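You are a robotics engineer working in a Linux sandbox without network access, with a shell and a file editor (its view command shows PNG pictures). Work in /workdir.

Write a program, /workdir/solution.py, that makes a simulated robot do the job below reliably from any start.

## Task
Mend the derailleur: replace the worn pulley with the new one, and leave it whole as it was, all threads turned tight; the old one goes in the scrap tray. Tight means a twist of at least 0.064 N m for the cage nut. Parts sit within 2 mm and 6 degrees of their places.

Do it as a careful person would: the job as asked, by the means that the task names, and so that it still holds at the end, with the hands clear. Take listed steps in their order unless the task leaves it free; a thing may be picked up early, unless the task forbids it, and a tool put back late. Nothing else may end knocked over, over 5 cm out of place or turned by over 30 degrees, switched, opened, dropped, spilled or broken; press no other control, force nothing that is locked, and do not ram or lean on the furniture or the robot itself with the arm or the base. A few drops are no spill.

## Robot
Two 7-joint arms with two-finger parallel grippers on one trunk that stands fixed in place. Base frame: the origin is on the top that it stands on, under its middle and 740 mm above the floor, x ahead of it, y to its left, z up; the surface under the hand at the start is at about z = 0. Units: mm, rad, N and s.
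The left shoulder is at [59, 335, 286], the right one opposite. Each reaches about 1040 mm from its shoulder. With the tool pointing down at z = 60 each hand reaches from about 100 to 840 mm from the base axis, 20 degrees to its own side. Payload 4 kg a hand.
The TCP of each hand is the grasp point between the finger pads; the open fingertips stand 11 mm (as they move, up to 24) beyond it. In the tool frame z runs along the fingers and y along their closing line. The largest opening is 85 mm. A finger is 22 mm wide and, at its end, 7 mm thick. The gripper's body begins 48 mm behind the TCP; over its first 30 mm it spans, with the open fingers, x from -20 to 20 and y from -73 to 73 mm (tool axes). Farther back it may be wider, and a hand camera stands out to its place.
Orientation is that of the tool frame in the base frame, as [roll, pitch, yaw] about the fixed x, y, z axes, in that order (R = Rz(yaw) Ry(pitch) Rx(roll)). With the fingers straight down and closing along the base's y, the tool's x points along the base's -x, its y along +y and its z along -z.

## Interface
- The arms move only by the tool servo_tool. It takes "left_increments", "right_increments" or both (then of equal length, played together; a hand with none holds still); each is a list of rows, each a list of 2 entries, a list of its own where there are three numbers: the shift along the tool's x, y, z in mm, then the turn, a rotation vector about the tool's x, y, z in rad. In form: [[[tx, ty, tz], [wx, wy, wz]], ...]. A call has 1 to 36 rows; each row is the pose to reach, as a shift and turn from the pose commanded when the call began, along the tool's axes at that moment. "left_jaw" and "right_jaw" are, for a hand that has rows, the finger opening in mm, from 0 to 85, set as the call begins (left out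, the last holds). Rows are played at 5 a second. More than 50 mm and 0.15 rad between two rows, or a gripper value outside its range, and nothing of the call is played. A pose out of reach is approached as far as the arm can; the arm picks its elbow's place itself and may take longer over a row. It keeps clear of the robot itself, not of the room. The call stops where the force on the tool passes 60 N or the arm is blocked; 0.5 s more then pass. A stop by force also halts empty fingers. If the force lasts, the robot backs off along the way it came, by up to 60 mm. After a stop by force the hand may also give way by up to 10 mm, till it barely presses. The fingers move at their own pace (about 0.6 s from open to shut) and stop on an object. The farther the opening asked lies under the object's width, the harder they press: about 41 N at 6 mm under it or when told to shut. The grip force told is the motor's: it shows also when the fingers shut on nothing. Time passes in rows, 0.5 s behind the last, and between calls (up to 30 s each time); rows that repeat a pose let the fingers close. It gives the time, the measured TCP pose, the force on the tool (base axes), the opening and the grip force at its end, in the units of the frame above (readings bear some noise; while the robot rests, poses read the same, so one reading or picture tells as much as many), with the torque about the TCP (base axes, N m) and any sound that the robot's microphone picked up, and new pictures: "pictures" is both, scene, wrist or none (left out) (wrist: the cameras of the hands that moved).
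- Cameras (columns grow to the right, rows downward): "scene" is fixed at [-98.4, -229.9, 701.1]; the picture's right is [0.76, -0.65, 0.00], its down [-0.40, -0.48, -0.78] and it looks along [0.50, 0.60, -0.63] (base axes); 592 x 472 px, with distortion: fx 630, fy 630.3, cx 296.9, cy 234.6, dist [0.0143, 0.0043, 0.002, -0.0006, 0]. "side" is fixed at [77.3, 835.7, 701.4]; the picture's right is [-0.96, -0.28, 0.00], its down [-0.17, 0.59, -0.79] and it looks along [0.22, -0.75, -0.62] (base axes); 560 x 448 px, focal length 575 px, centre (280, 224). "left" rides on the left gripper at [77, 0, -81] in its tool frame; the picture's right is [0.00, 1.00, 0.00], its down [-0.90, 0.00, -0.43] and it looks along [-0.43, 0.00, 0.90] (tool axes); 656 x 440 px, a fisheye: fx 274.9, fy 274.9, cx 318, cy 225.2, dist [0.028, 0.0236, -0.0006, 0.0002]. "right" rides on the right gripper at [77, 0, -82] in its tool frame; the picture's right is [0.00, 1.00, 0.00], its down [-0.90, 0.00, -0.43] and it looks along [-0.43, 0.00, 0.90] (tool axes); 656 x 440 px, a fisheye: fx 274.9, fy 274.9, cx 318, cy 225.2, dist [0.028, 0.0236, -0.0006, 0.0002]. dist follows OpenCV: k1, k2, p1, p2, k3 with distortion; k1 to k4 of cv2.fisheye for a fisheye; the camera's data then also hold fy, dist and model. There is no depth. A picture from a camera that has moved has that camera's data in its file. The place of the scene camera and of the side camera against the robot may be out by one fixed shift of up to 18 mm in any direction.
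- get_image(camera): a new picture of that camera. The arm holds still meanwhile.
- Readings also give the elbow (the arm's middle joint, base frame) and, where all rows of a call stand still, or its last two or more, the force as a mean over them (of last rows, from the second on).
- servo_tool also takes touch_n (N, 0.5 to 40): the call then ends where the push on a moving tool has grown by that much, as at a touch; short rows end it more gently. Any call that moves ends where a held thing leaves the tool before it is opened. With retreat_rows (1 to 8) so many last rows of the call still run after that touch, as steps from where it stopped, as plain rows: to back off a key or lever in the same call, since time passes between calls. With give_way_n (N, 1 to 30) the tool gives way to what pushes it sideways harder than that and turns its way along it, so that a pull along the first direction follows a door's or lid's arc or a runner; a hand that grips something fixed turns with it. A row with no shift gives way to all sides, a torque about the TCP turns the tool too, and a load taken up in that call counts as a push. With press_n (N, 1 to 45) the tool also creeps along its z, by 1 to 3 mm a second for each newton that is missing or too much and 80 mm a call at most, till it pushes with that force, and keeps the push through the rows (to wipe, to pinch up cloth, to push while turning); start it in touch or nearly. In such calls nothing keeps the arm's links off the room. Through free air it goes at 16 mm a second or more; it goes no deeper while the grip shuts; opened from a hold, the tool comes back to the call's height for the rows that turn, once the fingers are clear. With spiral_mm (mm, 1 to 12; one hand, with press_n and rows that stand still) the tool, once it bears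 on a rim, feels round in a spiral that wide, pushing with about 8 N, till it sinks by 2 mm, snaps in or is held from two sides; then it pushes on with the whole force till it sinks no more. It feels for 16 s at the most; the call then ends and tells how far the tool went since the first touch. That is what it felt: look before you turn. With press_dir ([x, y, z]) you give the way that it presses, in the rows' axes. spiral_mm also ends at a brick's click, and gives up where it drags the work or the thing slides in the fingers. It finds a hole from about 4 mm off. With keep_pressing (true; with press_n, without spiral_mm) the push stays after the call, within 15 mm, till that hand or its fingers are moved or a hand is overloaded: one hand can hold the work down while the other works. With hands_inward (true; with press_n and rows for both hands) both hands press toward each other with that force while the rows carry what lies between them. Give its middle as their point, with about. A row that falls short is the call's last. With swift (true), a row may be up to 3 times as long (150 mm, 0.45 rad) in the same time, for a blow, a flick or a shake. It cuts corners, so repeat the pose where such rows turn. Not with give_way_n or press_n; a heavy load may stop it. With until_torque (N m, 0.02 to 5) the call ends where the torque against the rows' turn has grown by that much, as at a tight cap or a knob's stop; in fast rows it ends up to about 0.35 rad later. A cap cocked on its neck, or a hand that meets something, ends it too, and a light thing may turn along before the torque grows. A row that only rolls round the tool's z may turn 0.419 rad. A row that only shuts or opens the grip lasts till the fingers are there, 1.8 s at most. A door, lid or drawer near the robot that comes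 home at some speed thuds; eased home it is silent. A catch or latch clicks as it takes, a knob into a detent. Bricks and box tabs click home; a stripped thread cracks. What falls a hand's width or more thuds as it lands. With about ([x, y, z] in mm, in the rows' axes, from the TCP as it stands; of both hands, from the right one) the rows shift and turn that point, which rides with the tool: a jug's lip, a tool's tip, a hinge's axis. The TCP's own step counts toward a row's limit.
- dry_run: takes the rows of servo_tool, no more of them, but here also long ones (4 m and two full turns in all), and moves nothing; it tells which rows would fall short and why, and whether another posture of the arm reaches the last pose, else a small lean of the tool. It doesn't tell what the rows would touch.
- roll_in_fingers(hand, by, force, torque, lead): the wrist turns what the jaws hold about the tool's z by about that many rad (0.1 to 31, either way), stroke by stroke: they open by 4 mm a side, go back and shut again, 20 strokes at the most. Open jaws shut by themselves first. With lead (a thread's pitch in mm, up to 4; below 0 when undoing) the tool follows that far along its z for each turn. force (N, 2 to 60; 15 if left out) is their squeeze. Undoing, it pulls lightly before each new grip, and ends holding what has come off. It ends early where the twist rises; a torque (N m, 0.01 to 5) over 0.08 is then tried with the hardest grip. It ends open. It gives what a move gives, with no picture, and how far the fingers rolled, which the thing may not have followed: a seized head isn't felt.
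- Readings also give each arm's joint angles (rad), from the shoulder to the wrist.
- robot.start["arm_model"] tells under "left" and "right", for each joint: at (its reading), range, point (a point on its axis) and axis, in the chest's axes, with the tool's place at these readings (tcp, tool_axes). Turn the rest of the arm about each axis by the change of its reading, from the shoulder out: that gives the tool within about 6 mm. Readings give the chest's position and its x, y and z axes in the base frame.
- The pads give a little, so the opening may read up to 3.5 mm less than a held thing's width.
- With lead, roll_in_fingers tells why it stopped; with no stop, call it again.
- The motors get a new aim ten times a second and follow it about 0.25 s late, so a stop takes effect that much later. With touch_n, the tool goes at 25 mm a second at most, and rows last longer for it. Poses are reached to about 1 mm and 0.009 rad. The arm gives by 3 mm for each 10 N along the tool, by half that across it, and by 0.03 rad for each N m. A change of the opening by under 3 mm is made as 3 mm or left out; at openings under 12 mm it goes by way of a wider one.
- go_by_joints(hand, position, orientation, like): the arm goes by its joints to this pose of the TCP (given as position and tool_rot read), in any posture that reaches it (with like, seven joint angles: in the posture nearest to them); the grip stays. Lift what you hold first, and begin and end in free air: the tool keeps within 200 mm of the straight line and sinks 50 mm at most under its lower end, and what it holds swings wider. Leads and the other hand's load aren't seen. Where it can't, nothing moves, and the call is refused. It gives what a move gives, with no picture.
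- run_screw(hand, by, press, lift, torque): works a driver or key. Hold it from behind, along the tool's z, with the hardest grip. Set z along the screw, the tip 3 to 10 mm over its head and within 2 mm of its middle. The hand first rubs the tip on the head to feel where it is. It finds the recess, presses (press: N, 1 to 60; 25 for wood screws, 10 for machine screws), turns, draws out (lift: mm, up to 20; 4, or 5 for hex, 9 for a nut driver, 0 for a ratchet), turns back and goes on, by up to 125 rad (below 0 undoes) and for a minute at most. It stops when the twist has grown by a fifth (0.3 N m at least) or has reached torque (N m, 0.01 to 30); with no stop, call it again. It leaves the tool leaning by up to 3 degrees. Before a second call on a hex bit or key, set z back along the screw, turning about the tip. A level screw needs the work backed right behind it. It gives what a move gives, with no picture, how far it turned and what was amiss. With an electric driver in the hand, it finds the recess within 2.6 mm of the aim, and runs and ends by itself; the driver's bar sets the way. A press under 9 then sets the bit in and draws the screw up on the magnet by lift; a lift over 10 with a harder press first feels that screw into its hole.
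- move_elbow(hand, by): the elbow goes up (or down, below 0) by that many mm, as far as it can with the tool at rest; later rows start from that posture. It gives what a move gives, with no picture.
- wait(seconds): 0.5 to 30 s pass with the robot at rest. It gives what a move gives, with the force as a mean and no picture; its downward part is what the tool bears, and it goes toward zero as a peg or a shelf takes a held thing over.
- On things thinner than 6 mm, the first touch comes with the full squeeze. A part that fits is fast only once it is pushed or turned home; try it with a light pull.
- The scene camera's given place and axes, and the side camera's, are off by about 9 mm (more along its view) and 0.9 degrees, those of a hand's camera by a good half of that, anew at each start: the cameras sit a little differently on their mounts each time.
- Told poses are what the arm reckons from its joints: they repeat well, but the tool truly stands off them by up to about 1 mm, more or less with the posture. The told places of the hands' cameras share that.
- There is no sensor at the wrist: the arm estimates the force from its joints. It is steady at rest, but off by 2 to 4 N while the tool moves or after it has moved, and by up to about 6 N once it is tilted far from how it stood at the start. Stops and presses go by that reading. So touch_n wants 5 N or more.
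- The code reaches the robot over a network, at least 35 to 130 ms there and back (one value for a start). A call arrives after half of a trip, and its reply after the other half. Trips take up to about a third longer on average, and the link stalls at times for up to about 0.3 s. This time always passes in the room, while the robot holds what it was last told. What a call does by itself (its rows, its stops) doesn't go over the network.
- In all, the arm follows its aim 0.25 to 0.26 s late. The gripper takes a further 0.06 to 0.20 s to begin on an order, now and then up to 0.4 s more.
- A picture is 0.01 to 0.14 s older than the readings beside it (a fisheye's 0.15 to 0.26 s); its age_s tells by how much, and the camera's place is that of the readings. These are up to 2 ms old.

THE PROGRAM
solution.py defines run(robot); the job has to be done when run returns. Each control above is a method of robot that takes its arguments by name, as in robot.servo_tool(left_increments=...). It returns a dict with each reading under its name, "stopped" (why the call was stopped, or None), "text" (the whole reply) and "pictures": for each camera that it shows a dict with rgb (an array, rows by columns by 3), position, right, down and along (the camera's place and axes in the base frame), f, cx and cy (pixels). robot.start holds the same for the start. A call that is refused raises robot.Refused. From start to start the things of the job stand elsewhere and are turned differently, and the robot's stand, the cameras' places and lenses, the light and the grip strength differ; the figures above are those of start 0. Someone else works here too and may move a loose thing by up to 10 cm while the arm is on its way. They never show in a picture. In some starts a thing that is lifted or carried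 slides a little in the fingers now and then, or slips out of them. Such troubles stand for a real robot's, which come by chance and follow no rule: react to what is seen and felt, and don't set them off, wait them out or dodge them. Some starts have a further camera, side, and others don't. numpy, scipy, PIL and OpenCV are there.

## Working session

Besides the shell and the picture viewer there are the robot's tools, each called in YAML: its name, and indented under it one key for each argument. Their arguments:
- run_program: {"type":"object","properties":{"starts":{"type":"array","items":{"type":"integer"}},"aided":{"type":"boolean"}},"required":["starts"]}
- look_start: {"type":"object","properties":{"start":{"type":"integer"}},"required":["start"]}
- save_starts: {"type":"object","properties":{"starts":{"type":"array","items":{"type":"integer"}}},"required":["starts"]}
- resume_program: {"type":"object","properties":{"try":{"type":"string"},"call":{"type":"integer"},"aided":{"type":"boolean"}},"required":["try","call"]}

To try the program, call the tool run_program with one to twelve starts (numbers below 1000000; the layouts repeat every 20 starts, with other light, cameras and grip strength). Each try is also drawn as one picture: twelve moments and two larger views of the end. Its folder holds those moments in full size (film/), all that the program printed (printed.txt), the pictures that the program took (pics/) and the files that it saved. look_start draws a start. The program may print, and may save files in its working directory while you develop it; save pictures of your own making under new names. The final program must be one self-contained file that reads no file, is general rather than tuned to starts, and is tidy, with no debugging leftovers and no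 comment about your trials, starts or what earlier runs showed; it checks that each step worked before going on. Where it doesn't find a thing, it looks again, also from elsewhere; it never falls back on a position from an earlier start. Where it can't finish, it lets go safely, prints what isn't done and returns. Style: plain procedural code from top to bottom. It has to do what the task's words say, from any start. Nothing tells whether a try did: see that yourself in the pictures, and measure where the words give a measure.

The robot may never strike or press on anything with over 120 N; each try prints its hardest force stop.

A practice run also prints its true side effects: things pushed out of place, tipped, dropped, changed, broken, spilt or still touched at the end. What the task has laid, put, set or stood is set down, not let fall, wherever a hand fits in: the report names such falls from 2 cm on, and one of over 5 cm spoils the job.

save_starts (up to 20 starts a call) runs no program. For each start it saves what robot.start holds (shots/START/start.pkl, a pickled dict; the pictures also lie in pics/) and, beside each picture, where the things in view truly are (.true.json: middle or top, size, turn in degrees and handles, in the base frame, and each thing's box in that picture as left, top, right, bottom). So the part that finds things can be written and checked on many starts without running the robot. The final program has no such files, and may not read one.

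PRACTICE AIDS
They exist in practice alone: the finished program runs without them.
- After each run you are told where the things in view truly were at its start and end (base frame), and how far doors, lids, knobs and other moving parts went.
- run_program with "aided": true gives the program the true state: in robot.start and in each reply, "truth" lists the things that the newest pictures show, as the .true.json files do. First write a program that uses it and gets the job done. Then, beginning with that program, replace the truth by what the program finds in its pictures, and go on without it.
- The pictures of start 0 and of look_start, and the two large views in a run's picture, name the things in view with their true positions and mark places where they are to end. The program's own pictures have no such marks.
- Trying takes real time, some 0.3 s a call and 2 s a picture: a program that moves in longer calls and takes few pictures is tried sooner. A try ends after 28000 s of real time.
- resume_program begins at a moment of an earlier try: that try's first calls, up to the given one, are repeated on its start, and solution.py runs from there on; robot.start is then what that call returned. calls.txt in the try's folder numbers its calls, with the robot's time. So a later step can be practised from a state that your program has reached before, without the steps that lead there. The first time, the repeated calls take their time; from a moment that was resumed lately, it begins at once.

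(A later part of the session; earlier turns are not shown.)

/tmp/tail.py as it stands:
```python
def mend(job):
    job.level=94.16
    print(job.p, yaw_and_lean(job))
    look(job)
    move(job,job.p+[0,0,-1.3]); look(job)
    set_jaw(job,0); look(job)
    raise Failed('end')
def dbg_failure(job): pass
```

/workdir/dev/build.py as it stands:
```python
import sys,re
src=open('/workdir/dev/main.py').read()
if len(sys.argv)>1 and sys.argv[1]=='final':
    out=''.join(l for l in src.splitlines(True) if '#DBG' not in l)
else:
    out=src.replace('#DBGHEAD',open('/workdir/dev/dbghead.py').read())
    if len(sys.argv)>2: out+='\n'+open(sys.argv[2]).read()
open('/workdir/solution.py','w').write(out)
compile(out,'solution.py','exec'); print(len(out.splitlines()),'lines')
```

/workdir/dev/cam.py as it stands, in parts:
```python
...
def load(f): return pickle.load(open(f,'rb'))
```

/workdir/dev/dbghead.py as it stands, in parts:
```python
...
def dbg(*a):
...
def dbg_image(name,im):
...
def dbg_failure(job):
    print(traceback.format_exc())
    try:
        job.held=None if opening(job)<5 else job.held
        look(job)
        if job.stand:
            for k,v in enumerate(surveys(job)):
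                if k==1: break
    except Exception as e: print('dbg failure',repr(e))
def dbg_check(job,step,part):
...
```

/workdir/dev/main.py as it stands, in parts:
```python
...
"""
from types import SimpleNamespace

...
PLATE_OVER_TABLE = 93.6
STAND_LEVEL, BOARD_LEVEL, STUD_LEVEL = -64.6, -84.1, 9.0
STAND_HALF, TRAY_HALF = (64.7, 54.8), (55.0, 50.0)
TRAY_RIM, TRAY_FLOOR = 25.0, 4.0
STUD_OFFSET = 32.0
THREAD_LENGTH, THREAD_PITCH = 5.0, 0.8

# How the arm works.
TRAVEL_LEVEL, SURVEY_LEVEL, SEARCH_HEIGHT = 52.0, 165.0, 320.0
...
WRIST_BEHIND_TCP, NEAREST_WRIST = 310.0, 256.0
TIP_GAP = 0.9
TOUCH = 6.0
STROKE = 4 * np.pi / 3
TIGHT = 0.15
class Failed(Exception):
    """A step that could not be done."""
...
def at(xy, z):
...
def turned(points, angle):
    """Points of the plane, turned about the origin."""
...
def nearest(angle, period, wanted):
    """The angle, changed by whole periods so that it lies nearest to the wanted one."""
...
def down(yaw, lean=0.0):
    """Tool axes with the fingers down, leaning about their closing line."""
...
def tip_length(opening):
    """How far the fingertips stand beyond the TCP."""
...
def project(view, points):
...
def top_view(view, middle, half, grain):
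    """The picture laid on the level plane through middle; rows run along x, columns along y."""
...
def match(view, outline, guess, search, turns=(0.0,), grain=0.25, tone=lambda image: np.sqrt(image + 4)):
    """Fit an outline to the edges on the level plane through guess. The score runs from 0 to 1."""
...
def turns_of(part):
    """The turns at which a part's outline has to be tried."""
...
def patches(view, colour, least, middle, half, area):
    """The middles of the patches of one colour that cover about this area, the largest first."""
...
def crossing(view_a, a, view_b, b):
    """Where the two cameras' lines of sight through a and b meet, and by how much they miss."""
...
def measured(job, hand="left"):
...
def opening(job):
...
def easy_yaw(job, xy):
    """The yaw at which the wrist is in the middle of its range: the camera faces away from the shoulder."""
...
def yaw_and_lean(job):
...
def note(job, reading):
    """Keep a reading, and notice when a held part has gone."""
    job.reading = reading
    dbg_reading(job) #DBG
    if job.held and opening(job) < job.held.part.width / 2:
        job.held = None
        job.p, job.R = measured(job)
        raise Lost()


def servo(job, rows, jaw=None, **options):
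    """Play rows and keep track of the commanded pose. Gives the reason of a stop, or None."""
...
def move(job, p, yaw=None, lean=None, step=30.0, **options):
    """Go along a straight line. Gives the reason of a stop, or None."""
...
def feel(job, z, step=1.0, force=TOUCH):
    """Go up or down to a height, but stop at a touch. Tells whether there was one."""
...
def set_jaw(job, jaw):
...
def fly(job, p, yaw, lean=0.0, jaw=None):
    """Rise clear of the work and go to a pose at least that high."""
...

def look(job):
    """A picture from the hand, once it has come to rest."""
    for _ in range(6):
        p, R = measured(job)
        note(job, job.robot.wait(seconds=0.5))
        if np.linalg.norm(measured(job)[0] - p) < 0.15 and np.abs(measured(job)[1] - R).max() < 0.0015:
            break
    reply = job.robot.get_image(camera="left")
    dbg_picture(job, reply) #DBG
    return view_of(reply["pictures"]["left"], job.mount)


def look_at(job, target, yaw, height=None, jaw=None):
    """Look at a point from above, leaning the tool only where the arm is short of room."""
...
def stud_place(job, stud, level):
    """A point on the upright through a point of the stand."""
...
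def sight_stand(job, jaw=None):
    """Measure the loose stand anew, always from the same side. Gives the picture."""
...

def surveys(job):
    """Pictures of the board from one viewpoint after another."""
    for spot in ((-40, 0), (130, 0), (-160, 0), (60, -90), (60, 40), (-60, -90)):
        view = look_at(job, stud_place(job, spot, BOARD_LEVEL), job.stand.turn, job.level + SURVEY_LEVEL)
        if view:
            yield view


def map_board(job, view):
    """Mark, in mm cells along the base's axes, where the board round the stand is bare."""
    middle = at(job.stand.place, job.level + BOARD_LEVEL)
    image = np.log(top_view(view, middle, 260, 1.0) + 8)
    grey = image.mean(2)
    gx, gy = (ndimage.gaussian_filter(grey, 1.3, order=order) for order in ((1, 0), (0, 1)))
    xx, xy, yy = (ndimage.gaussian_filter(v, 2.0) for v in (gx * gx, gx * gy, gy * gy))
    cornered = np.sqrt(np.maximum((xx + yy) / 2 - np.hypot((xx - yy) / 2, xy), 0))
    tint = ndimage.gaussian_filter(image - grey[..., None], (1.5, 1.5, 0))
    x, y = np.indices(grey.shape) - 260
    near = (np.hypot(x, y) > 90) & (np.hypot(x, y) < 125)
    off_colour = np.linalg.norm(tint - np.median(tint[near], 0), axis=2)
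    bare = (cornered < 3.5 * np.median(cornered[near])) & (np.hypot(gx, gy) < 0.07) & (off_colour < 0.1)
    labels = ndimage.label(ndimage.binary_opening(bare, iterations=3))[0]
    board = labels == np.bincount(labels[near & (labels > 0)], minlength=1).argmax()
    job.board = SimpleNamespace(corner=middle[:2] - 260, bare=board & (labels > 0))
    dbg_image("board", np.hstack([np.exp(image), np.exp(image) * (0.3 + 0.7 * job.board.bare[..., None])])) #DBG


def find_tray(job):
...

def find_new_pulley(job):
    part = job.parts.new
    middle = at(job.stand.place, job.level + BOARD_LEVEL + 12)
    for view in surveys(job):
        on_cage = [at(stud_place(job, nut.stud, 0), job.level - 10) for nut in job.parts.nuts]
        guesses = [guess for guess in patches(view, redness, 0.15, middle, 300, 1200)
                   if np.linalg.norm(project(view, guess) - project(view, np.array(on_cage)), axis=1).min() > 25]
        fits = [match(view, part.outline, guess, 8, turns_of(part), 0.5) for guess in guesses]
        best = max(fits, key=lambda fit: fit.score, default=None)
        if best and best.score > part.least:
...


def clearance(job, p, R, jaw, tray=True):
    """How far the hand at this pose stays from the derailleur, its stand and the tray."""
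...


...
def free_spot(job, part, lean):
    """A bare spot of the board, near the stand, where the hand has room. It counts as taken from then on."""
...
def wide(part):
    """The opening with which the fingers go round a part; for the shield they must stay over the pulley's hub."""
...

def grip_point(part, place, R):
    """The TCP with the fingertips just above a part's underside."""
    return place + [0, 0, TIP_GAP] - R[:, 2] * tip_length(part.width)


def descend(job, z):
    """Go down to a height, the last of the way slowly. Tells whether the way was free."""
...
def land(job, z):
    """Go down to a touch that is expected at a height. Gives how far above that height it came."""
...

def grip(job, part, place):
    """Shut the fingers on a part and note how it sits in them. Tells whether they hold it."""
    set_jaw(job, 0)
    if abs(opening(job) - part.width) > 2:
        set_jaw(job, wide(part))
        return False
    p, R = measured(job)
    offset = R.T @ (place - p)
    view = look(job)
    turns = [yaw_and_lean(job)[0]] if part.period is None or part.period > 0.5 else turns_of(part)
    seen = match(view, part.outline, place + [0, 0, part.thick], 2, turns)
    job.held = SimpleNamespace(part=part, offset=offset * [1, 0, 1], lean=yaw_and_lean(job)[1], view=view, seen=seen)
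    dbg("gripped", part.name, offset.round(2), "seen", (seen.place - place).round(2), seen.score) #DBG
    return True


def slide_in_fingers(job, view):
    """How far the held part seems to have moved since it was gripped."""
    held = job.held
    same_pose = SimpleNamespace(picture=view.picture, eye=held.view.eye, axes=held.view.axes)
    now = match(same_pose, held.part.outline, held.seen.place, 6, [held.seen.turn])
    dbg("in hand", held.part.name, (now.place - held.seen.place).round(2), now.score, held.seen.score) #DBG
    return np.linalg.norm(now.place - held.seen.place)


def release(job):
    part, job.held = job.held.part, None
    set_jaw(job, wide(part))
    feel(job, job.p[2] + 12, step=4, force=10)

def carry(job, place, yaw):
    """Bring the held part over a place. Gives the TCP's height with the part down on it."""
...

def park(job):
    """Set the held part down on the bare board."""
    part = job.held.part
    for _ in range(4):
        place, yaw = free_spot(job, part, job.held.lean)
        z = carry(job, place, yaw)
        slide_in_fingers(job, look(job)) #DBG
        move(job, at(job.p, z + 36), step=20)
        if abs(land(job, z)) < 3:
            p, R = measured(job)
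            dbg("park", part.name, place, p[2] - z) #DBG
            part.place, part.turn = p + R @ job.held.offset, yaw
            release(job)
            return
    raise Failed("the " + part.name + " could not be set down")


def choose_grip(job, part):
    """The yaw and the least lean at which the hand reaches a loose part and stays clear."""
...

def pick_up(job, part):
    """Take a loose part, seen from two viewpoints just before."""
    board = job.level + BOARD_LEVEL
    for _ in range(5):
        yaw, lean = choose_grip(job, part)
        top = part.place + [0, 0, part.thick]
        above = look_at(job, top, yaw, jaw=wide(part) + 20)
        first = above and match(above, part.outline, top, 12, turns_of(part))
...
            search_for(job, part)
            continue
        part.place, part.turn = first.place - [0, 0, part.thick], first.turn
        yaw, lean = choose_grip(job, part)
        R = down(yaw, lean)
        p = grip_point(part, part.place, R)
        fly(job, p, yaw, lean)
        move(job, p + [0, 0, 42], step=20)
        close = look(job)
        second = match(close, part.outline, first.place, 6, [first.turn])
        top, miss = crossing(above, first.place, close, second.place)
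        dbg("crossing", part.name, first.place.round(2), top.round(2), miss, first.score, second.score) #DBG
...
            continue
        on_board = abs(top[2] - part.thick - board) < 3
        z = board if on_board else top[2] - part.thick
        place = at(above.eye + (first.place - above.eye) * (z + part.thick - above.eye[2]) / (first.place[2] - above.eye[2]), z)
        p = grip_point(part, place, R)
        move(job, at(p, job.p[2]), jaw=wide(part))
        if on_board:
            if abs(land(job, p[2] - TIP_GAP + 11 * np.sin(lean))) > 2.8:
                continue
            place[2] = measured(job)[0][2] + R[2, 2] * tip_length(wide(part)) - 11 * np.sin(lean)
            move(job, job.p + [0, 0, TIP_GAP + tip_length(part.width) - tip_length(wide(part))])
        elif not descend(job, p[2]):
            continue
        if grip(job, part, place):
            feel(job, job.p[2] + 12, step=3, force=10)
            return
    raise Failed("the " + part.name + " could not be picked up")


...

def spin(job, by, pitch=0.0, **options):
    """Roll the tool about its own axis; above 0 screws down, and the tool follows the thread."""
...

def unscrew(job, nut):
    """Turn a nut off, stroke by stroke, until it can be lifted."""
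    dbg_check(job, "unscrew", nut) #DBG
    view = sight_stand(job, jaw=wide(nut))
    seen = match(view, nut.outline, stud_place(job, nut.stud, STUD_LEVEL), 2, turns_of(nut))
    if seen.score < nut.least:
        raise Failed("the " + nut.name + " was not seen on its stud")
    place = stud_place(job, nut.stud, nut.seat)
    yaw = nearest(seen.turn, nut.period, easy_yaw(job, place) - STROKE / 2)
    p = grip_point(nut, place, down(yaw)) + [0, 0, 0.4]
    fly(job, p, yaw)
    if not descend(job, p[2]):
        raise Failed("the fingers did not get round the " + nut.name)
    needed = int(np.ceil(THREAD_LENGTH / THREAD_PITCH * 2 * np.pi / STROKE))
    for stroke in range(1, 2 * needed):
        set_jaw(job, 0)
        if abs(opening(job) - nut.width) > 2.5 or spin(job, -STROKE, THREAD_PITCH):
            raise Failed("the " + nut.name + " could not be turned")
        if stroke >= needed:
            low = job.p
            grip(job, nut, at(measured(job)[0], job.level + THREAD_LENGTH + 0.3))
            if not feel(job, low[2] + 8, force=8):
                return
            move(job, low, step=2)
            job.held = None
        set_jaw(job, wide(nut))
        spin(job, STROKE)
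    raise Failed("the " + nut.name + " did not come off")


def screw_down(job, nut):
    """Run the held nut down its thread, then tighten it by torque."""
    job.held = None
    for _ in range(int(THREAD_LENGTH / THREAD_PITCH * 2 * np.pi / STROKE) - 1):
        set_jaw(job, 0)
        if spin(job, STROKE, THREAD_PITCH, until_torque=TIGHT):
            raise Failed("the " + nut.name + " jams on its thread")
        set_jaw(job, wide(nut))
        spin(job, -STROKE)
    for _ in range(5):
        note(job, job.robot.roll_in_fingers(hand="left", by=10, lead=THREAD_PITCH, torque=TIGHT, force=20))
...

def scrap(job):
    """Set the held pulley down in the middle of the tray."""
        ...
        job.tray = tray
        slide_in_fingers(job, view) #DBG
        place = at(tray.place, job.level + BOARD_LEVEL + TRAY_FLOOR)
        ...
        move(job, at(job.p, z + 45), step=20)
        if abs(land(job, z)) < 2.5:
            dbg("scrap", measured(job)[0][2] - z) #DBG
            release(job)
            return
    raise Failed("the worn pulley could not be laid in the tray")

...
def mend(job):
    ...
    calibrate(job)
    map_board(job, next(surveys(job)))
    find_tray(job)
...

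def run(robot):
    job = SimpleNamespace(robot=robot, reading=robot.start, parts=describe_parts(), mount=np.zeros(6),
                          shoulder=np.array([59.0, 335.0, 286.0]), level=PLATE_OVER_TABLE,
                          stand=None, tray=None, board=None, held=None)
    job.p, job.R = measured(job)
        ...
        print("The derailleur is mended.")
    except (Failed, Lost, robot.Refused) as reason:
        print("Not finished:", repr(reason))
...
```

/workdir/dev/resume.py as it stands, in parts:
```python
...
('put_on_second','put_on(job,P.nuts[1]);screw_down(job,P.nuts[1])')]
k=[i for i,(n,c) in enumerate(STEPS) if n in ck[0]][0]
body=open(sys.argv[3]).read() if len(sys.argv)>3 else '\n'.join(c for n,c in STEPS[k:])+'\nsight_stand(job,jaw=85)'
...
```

resume_program:
  try: "014_start15"
  call: 324
  aided: true

```text
start 15: the program ran to its end; ended at 533 s after 13 calls; force stops 0; side effects: none; picture: runs/015_start15/film.png
truly, at the start (base frame, mm): dust shield middle [365.0, 82.0, 88.0], turned -90.0 degrees; pulley middle [255.0, -70.0, 21.0], turned -90.0 degrees; pulley middle [365.0, 18.0, 82.0], turned -90.0 degrees; outer cage plate middle [365.0, 50.0, 92.0], turned -90.0 degrees; cage nut middle [365.0, 82.0, 98.0], turned -90.0 degrees; cage nut middle [365.0, 18.0, 98.0], turned -90.0 degrees; worn pulley middle [365.0, 82.0, 82.0], turned -90.0 degrees; scrap tray top [375.0, -108.0, 13.0], turned -90.0 degrees; pedal cage frame middle [435.0, -255.0, 65.0], turned -90.0 degrees; scrap tray middle [375.0, -108.0, 22.0], turned -90.0 degrees; outer end plate middle [365.0, -255.0, 20.0], turned -90.0 degrees; tread block middle [440.0, -352.0, 53.0], turned -90.0 degrees; tread block middle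 [360.0, -352.0, 53.0], turned -90.0 degrees; black dust cap middle [298.0, -255.0, 22.0], turned -90.0 degrees; derailleur stand middle [365.0, 45.0, 56.0], turned -90.0 degrees; derailleur leaflet middle [612.0, 16.0, 133.0], turned -91.0 degrees
truly, at the end (base frame, mm): dust shield middle [242.0, 133.0, 11.0], turned -84.0 degrees; pulley middle [366.0, 81.0, 82.0], turned -82.0 degrees; dust shield middle [366.0, 17.0, 88.0], turned -90.0 degrees; pulley middle [366.0, 16.0, 82.0], turned -90.0 degrees; outer cage plate middle [337.0, 199.0, 11.0], turned -90.0 degrees; cage nut middle [407.0, 145.0, 14.0], turned 149.0 degrees; cage nut middle [451.0, 140.0, 14.0], turned 150.0 degrees; worn pulley middle [379.0, -114.0, 17.0], turned 90.0 degrees; scrap tray top [376.0, -109.0, 13.0], turned -90.0 degrees; derailleur stand middle [366.0, 44.0, 56.0], turned -90.0 degrees; derailleur board middle [351.0, 49.0, 11.0], turned -90.0 degrees; tread block middle [360.0, -352.0, 53.0], turned -90.0 degrees; chrome barrel middle [295.0, -352.0, 52.0], turned -90.0 degrees; tread block middle [440.0, -352.0, 53.0], turned -90.0 degrees; pedal cage frame middle [435.0, -255.0, 65.0], turned -90.0 degrees; scrap tray middle [376.0, -109.0, 22.0], turned -90.0 degrees
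[285.6 196.2  33.7] (np.float64(-1.6895926535897932), np.float64(-2.168404344971009e-19))
PIC 1 look dust_shield[242, 133, 11]/-84.0/0 pulley[366, 81, 82]/-82.0/0 pulley[366, 16, 82]/-90.0/0 outer_cage_plate[337, 199, 11]/-90.0/0 cage_nut[407, 145, 14]/149.0/0 cage_nut[451, 140, 14]/150.0/0 worn_pulley[379, -114, 17]/90.0/0 scrap_tray[376, -109, 13]/-90.0/None derailleur_stand[366, 44, 56]/-90.0/0 scrap_tray[376, -109, 22]/-90.0/0
  523.8 rt899 move p[285.4 196.4  32.6] e[-0.2  0.2  0.2] F[1.8, 1.5, 0.2] Tz-0.04 w28.4/0.1 left joints allow a turn about the tool's z of: [6.283, -2.443]
PIC 2 look dust_shield[242, 133, 10]/-84.0/0 pulley[366, 81, 82]/-82.0/0 pulley[366, 16, 82]/-90.0/0 outer_cage_plate[337, 199, 11]/-90.0/0 cage_nut[407, 145, 13]/149.0/0 cage_nut[451, 140, 13]/150.0/0 worn_pulley[379, -114, 17]/90.0/0 scrap_tray[376, -109, 13]/-90.0/None derailleur_stand[366, 44, 56]/-90.0/0 scrap_tray[376, -109, 21]/-90.0/0
  528.2 rt935 set_jaw p[285.2 196.4  32.9] e[-0.4  0.2  0.5] F[1.2, 1.2, 0.6] Tz0.12 w0.0/18.4 left joints allow a turn about the tool's z of: [6.283, -2.443]
PIC 3 look dust_shield[242, 133, 10]/-84.0/0 pulley[366, 81, 82]/-82.0/0 pulley[366, 16, 82]/-90.0/0 outer_cage_plate[337, 199, 11]/-90.0/0 cage_nut[407, 145, 13]/149.0/0 cage_nut[451, 140, 13]/150.0/0 worn_pulley[379, -114, 17]/90.0/0 scrap_tray[376, -109, 13]/-90.0/None derailleur_stand[366, 44, 56]/-90.0/0 scrap_tray[376, -109, 21]/-90.0/0
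Not finished: Failed('end')
  530.4 rt954 let_go/set_jaw p[285.5 196.3  33.1] e[-0.1  0.1  0.7] F[1.2, 0.6, 1.7] Tz0.09 w10.0/0.0 left joints allow a turn about the tool's z of: [6.283, -2.443]
  533.3 rt958 let_go/move p[285.3 196.9 259.4] e[-0.3  0.7  0.2] F[0.8, -0.7, 0.3] Tz-0.11 w10.0/0.1 left joints allow a turn about the tool's z of: [6.283, -0.873]
```

```bash
cd /workdir; cp dev/main.py dev/main_v1.py; python3 - <<'E'
s=open('dev/main.py').read()
def rep(a,b,n=1):
    global s
    assert s.count(a)>=1,a
    s=s.replace(a,b)
def between(a,b,new):
    global s
    i=s.index(a); j=s.index(b,i); s=s[:i]+new+s[j:]
rep("TIP_GAP = 0.9","TIP_GAP, NUT_GAP = 0.4, 1.3")
rep("if job.held and opening(job) < job.held.part.width / 2:",'''if job.held and (opening(job) < job.held.part.width / 2 or "left the tool" in (reading["stopped"] or "")):''')
between("def surveys(job):","def map_board(",'''def surveys(job):
    """Pictures of the board from one viewpoint after another."""
    for spot in ((-40, 0), (130, 0), (-160, 0), (60, -90), (-60, -90), (60, 40)):
        view = look_at(job, stud_place(job, spot, BOARD_LEVEL), job.stand.turn, job.level + SURVEY_LEVEL)
        if view:
            yield view


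''')
rep('''    job.board = SimpleNamespace(corner=middle[:2] - 260, bare=board & (labels > 0))
''','''    bare = board & (labels > 0)
    hull = cv2.convexHull(np.argwhere(ndimage.binary_opening(bare, iterations=12)).astype(np.float32))
    job.board = SimpleNamespace(corner=middle[:2] - 260, bare=bare, hull=hull)
''')
between("def find_new_pulley(job):","def clearance(",'''def inside(box, half, xy):
    return bool(np.all(np.abs(turned(xy[:2] - box.place[:2], -box.turn)) < half))


def sight_line(view, point, z):
    """The point at height z that shows at the same pixel."""
    return view.eye + (point - view.eye) * (z - view.eye[2]) / (point[2] - view.eye[2])


def on_ground(job, view, point, thick):
    """The top of a part that shows at this point and lies on the stand, the tray, the board or the table."""
    board = job.level + BOARD_LEVEL
    for box, half, z in ((job.stand, STAND_HALF, job.level + STAND_LEVEL), (job.tray, TRAY_HALF, board + TRAY_FLOOR)):
        if inside(box, half, sight_line(view, point, z + thick)):
            return sight_line(view, point, z + thick)
    top = sight_line(view, point, board + thick)
    on_board = cv2.pointPolygonTest(job.board.hull, tuple(top[:2] - job.board.corner), True) > -12
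    return top if on_board else sight_line(view, point, job.level - PLATE_OVER_TABLE + thick)


def changes(job, view, earlier):
    """The middles of the patches in which two pictures of the board differ, the strongest first."""
    middle = at(job.stand.place, job.level + BOARD_LEVEL + 4)
    now, then = (np.log(ndimage.gaussian_filter(top_view(v, middle, 300, 1.0), (1, 1, 0)) + 15) for v in (view, earlier))
    light = cv2.medianBlur(np.clip(128 + 100 * (now - then), 0, 255).astype(np.uint8), 71)
    now -= (light - 128.0) / 100
    window = np.ones((5, 5), np.uint8)
    change = np.maximum(np.maximum(now - cv2.dilate(then, window), cv2.erode(then, window) - now), 0).max(2)
    labels, count = ndimage.label(ndimage.binary_closing(change > 0.12, iterations=2))
    dbg_image("change", np.hstack([np.exp(now), np.repeat(change[..., None], 3, 2) * 600])) #DBG
    found = [np.argwhere(labels == k + 1) for k in np.argsort(-ndimage.sum(change, labels, np.arange(count) + 1))[:25]]
    return [middle + at(cells.mean(0) - 300, 0) for cells in found if len(cells) > 30]


def search_for(job, part):
    """Look over the board for a loose part, and note its place. Tells whether it was found."""
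    parts = job.parts
    others = [other for other in (*parts.nuts, parts.plate, parts.shield, parts.worn, parts.new)
              if other is not part and other.place is not None]
    for view in surveys(job):
        earlier = min(job.pictures, key=lambda old: np.linalg.norm(old.eye - view.eye))
        guesses = changes(job, view, earlier) if part is not parts.new else patches(
            view, redness, 0.15, at(job.stand.place, job.level + BOARD_LEVEL + 12), 300, 1200)
        cage = project(view, np.array([stud_place(job, nut.stud, -6) for nut in parts.nuts]))
        fits = [match(view, part.outline, on_ground(job, view, guess, part.thick), 6 + part.half / 4, turns_of(part), 0.5)
                for guess in guesses if np.linalg.norm(project(view, guess) - cage, axis=1).min() > 20]
        fits = [fit for fit in fits if fit.score > part.least
                and all(np.linalg.norm(fit.place[:2] - other.place[:2]) > 9 for other in others)]
        if fits:
            best = max(fits, key=lambda fit: fit.score)
            part.place, part.turn = best.place - [0, 0, part.thick], best.turn
            return True
    return False


''')
between("def grip_point(","def descend(",'''def grip_point(part, place, R):
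    """The TCP with the fingertips just above a part's underside."""
    return place + [0, 0, NUT_GAP if "nut" in part.name else TIP_GAP] - R[:, 2] * tip_length(part.width)


''')
between("def grip(job, part, place):","def release(",'''def grip(job, part, place):
    """Shut the fingers on a part and note how it sits in them. Tells whether they hold it."""
    set_jaw(job, 0)
    if abs(opening(job) - part.width) > 2.5:
        set_jaw(job, wide(part))
        return False
    p, R = measured(job)
    job.held = SimpleNamespace(part=part, offset=R.T @ (place - p) * [1, 0, 1], R=R, lean=yaw_and_lean(job)[1])
    dbg("gripped", part.name, (R.T @ (place - p)).round(2)) #DBG
    return True


def sits_well(job, view):
    """Measure the held part between the fingers. Tells whether it still sits as it was gripped."""
    held, (p, R) = job.held, measured(job)
    back = held.R @ R.T
    as_gripped = SimpleNamespace(picture=view.picture, eye=back @ (view.eye - p), axes=view.axes @ back.T)
    top = held.R @ held.offset + [0, 0, held.part.thick]
    yaw = np.arctan2(-held.R[0, 1], held.R[1, 1])
    seen = match(as_gripped, held.part.outline, top, 6, turns_of(held.part) if held.part is job.parts.new else [yaw])
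    shift = turned((seen.place - top)[:2], -yaw)
    dbg("in hand", held.part.name, shift.round(2), seen.score) #DBG
    if seen.score < 0.7 * held.part.least or np.abs(shift).max() > 2.2:
        return False
    held.offset[1] += shift[1]
    return True


''')
between("def park(job):","def choose_grip(",'''def park(job):
    """Set the held part down on the bare board."""
    part = job.held.part
    for _ in range(4):
        place, yaw = free_spot(job, part, job.held.lean)
        z = carry(job, place, yaw)
        sits_well(job, look(job)) #DBG
        move(job, at(job.p, z + 36), step=20)
        if -3.5 < land(job, z) < 7:
            p, R = measured(job)
            dbg("park", part.name, place, p[2] - z) #DBG
            part.place, part.turn = at(p + R @ job.held.offset, place[2]), yaw
            release(job)
            return
    raise Failed("the " + part.name + " could not be set down")


''')
between("def pick_up(job, part):","def spin(",'''def pick_up(job, part):
    """Take a loose part, seen from two viewpoints just before. Tells whether the hand holds it."""
    top = part.place + [0, 0, part.thick]
    above = look_at(job, top, choose_grip(job, part)[0], jaw=wide(part) + 20)
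    first = above and match(above, part.outline, top, 12, turns_of(part))
    if not first or first.score < part.least:
        return False
    part.place, part.turn = first.place - [0, 0, part.thick], first.turn
    yaw, lean = choose_grip(job, part)
    R = down(yaw, lean)
    p = grip_point(part, part.place, R)
    fly(job, p, yaw, lean)
    move(job, p + [0, 0, 42], step=20)
    close = look(job)
    second = match(close, part.outline, first.place, 6, [first.turn])
    top, miss = crossing(above, first.place, close, second.place)
    dbg("crossing", part.name, first.place.round(2), top.round(2), miss, first.score, second.score) #DBG
    if second.score < 0.8 * part.least or miss > 1.5:
        return False

    raised = top[2] - first.place[2] > 4.5 or part.place[2] > job.level + BOARD_LEVEL + 5
    place = (sight_line(above, first.place, top[2]) if raised else first.place) - [0, 0, part.thick]
    p = grip_point(part, place, R)
    move(job, at(p, job.p[2]), jaw=wide(part))
    corner = tip_length(wide(part)) * np.cos(lean) + 11 * np.sin(lean)
    ground = land(job, place[2] + corner)
    dbg("ground", ground) #DBG
    if ground > 3.5:
        return False
    if ground > -4.5:
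        place[2] += ground
        p[2] = job.p[2] + NUT_GAP * (part in job.parts.nuts)
    move(job, at(job.p, p[2]), step=4)
    if not grip(job, part, place):
        return False
    feel(job, job.p[2] + 12, step=3, force=10)
    return True


def take_off(job, part):
    """Lift a part off its stud; a nut is unscrewed first. Tells whether the hand holds it."""
    dbg_check(job, "take_off", part) #DBG
    if part in job.parts.nuts:
        return unscrew(job, part)
    sight_stand(job, jaw=wide(part))
    place, yaw = stud_place(job, part.stud, part.seat), job.stand.turn
    p = grip_point(part, place, down(yaw))
    fly(job, p, yaw)
    in_place = abs(land(job, p[2] - TIP_GAP)) < 2.2 if part is job.parts.shield else descend(job, p[2])
    if not in_place or not grip(job, part, place):
        return False
    low = job.p
    if feel(job, low[2] + STUD_LEVEL - part.seat + 3, force=10):
        move(job, low, step=2)
        release(job)
        return False
    return True


def get_hold_of(job, part):
    """Take a part from wherever it is. If it isn't there, look for it on the board and then on its stud."""
    for _ in range(6):
        if take_off(job, part) if part.place is None else pick_up(job, part):
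            part.place = None
            return
        set_jaw(job, wide(part))
        if not search_for(job, part):
            part.place = None
    raise Failed("the " + part.name + " could not be taken")


def handle(job, part, put_down):
    """Take a part and put it down; begin anew if it slips out of the fingers on the way."""
    for _ in range(6):
        try:
            get_hold_of(job, part)
            if put_down(job):
                return
        except Lost:
            print("The " + part.name + " slipped out of the fingers.")
            set_jaw(job, wide(part))
            if not search_for(job, part):
                part.place = None
    raise Failed("the " + part.name + " could not be put in its place")


def put_on(job):
    """Lower the held part down its stud. One that has slid in the fingers or won't go on is set aside again."""
    part = job.held.part
    rest = part.seat + THREAD_LENGTH * (part in job.parts.nuts)
    for _ in range(2):
        if not sits_well(job, sight_stand(job)):
            break
        z = carry(job, stud_place(job, part.stud, rest), job.stand.turn)
        feel(job, z + STUD_LEVEL - rest + 3, step=4) or feel(job, z - 9)
        dbg("put on", part.name, measured(job)[0][2] - z) #DBG
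        for _ in range(2):
            if measured(job)[0][2] > z + 1.8:
                servo(job, [[[0, 0, 0], [0, 0, 0]]] * 2, press_n=8, spiral_mm=3, press_dir=(-job.R[2]).tolist())
                dbg("spiral", part.name, measured(job)[0][2] - z) #DBG
        if abs(measured(job)[0][2] - z) < 1.8:
            if part in job.parts.nuts:
                return screw_down(job, part)
            release(job)
            return True
        feel(job, z + STUD_LEVEL - rest + 3, step=2, force=10)
    park(job)
    return False


''')
rep('''            release(job)
            return
    raise Failed("the " + part.name + " could not be set down")''','''            release(job)
            return True
    raise Failed("the " + part.name + " could not be set down")''')
between("def unscrew(job, nut):","def scrap(job):",'''def unscrew(job, nut):
    """Turn a nut off, stroke by stroke, until it can be lifted. Tells whether the hand holds it."""
    view = sight_stand(job, jaw=wide(nut))
    seen = match(view, nut.outline, stud_place(job, nut.stud, STUD_LEVEL), 2.5, turns_of(nut))
    if seen.score < 0.8 * nut.least:
        return False
    place = stud_place(job, nut.stud, nut.seat)
    yaw = nearest(seen.turn, nut.period, easy_yaw(job, place) - STROKE / 2)
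    p = grip_point(nut, place, down(yaw))
    fly(job, p, yaw)
    if not descend(job, p[2]):
        return False
    needed = int(np.ceil(THREAD_TURN / STROKE))
    for stroke in range(1, needed + 5):
        set_jaw(job, 0)
        if abs(opening(job) - nut.width) > 2.5 or spin(job, -STROKE, THREAD_PITCH):
            return False
        if stroke >= needed:
            low = job.p
            if grip(job, nut, at(measured(job)[0], job.level + THREAD_LENGTH + 0.3)):
                if not feel(job, low[2] + 9, force=8):
                    return True
                job.held = None
                move(job, low, step=2)
        set_jaw(job, wide(nut))
        spin(job, STROKE)
    return False


def screw_down(job, nut):
    """Run the held nut down its thread, then tighten it by torque. Tells whether it is tight on its seat."""
    job.held = None
    last_yaw, turn = easy_yaw(job, job.p) - STROKE / 2, 0.0
    while turn < THREAD_TURN - 1.5 * STROKE:
        set_jaw(job, 0)
        yaw = yaw_and_lean(job)[0]
        stopped = spin(job, yaw - last_yaw, THREAD_PITCH, until_torque=2 * TIGHT)
        turn += yaw - yaw_and_lean(job)[0]
        set_jaw(job, wide(nut))
        if stopped:
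            break
        spin(job, -STROKE)
    for _ in range(6):
        note(job, job.robot.roll_in_fingers(hand="left", by=8, lead=THREAD_PITCH, torque=TIGHT, force=20))
        job.p, job.R = measured(job)
        turn += abs(job.reading["fingers rolled"])
        dbg("turned", turn) #DBG
        if "torque asked" in (job.reading["stopped"] or "") and abs(job.reading["fingers rolled"]) < 0.2:
            break
    else:
        raise Failed("the " + nut.name + " did not come tight")
    feel(job, job.p[2] + 14, step=4, force=10)
    return turn > THREAD_TURN - STROKE


''')
rep("THREAD_LENGTH, THREAD_PITCH = 5.0, 0.8\n","THREAD_LENGTH, THREAD_PITCH = 5.0, 0.8\nTHREAD_TURN = 2 * np.pi * THREAD_LENGTH / THREAD_PITCH\n")
rep("        slide_in_fingers(job, view) #DBG","        sits_well(job, view) #DBG")
rep('''        if abs(land(job, z)) < 2.5:
            dbg("scrap", measured(job)[0][2] - z) #DBG
            release(job)
            return
''','''        if -2.8 < land(job, z) < 7:
            dbg("scrap", measured(job)[0][2] - z) #DBG
            part.place = place
            release(job)
            return True
''')
between("    map_board(job, next(surveys(job)))","def run(robot):",'''    job.pictures = list(islice(surveys(job), 3))
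    map_board(job, job.pictures[0])
    find_tray(job)
    if not search_for(job, parts.new):
        raise Failed("the new pulley was not found")

    for part in (*parts.nuts, parts.plate, parts.shield):
        handle(job, part, park)
    handle(job, parts.worn, scrap)
    for part in (parts.new, parts.shield, parts.plate, *parts.nuts):
        dbg_check(job, "put_on", part) #DBG
        handle(job, part, put_on)
    sight_stand(job, jaw=85)


''')
rep("from types import SimpleNamespace","from itertools import islice\nfrom types import SimpleNamespace")
rep("stand=None, tray=None, board=None, held=None)","stand=None, tray=None, board=None, pictures=[], held=None)")
rep("except (Failed, Lost, robot.Refused)","except (Failed, robot.Refused)")
open('dev/main.py','w').write(s)
s=open('dev/dbghead.py').read()
rep("        job.held=None if opening(job)<5 else job.held\n        look(job)\n","        look(job)\n        if not job.held: set_jaw(job,min(85,opening(job)+9))\n")
open('dev/dbghead.py','w').write(s)
s=open('dev/resume.py').read()
between("STEPS=","k=[i for","""STEPS=[('take_off_first','handle(job,P.nuts[0],park)'),('take_off_second','handle(job,P.nuts[1],park)'),('take_off_cage','handle(job,P.plate,park)'),
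('take_off_dust','handle(job,P.shield,park)'),('take_off_worn','handle(job,P.worn,scrap)')]+[('put_on_'+n,'dbg_check(job,"put_on",P.%s);handle(job,P.%s,put_on)'%(v,v)) for n,v in
 (('new','new'),('dust','shield'),('cage','plate'),('first','nuts[0]'),('second','nuts[1]'))]
""")
open('dev/resume.py','w').write(s)
E
python3 dev/build.py; python3 -m pyflakes solution.py 2>&1 | head; grep -h "fingers rolled" runs/011_start0/printed.txt | head -2; python3 - <<'E'
import pickle
d=pickle.load(open('/workdir/runs/012_start0/c15.pkl','rb')); print(d['last'].keys())
d=pickle.load(open('/workdir/runs/011_start0/b3.pkl','rb')); print(d['last'].keys())
E
```

```text
993 lines
python3.13: No module named pyflakes
   TEXT: stops so far: 1, the hardest at 72 N | fingers rolled: 5.55 | strokes: 4 | stopped: the twist at the wrist rose to the torque asked for
   TEXT: stops so far: 1, the hardest at 72 N | fingers rolled: 0.017 | strokes: 2 | stopped: the twist at the wrist rose to the torque asked for
dict_keys(['stopped', 'text', 'time_s', 'left_position', 'left_tool_rot', 'left_force', 'left_mean force', 'left_torque', 'left_gripper_width', 'left_grasp_force', 'left_joint angles', 'left_elbow', 'right_position', 'right_tool_rot', 'right_force', 'right_mean force', 'right_torque', 'right_gripper_width', 'right_grasp_force', 'right_joint angles', 'right_elbow', 'chest position', 'chest axes', 'stops so far', 'truth'])
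dict_keys(['stopped', 'text', 'time_s', 'left_position', 'left_tool_rot', 'left_force', 'left_mean force', 'left_torque', 'left_gripper_width', 'left_grasp_force', 'left_joint angles', 'left_elbow', 'right_position', 'right_tool_rot', 'right_force', 'right_mean force', 'right_torque', 'right_gripper_width', 'right_grasp_force', 'right_joint angles', 'right_elbow', 'chest position', 'chest axes', 'stops so far', 'truth'])
```

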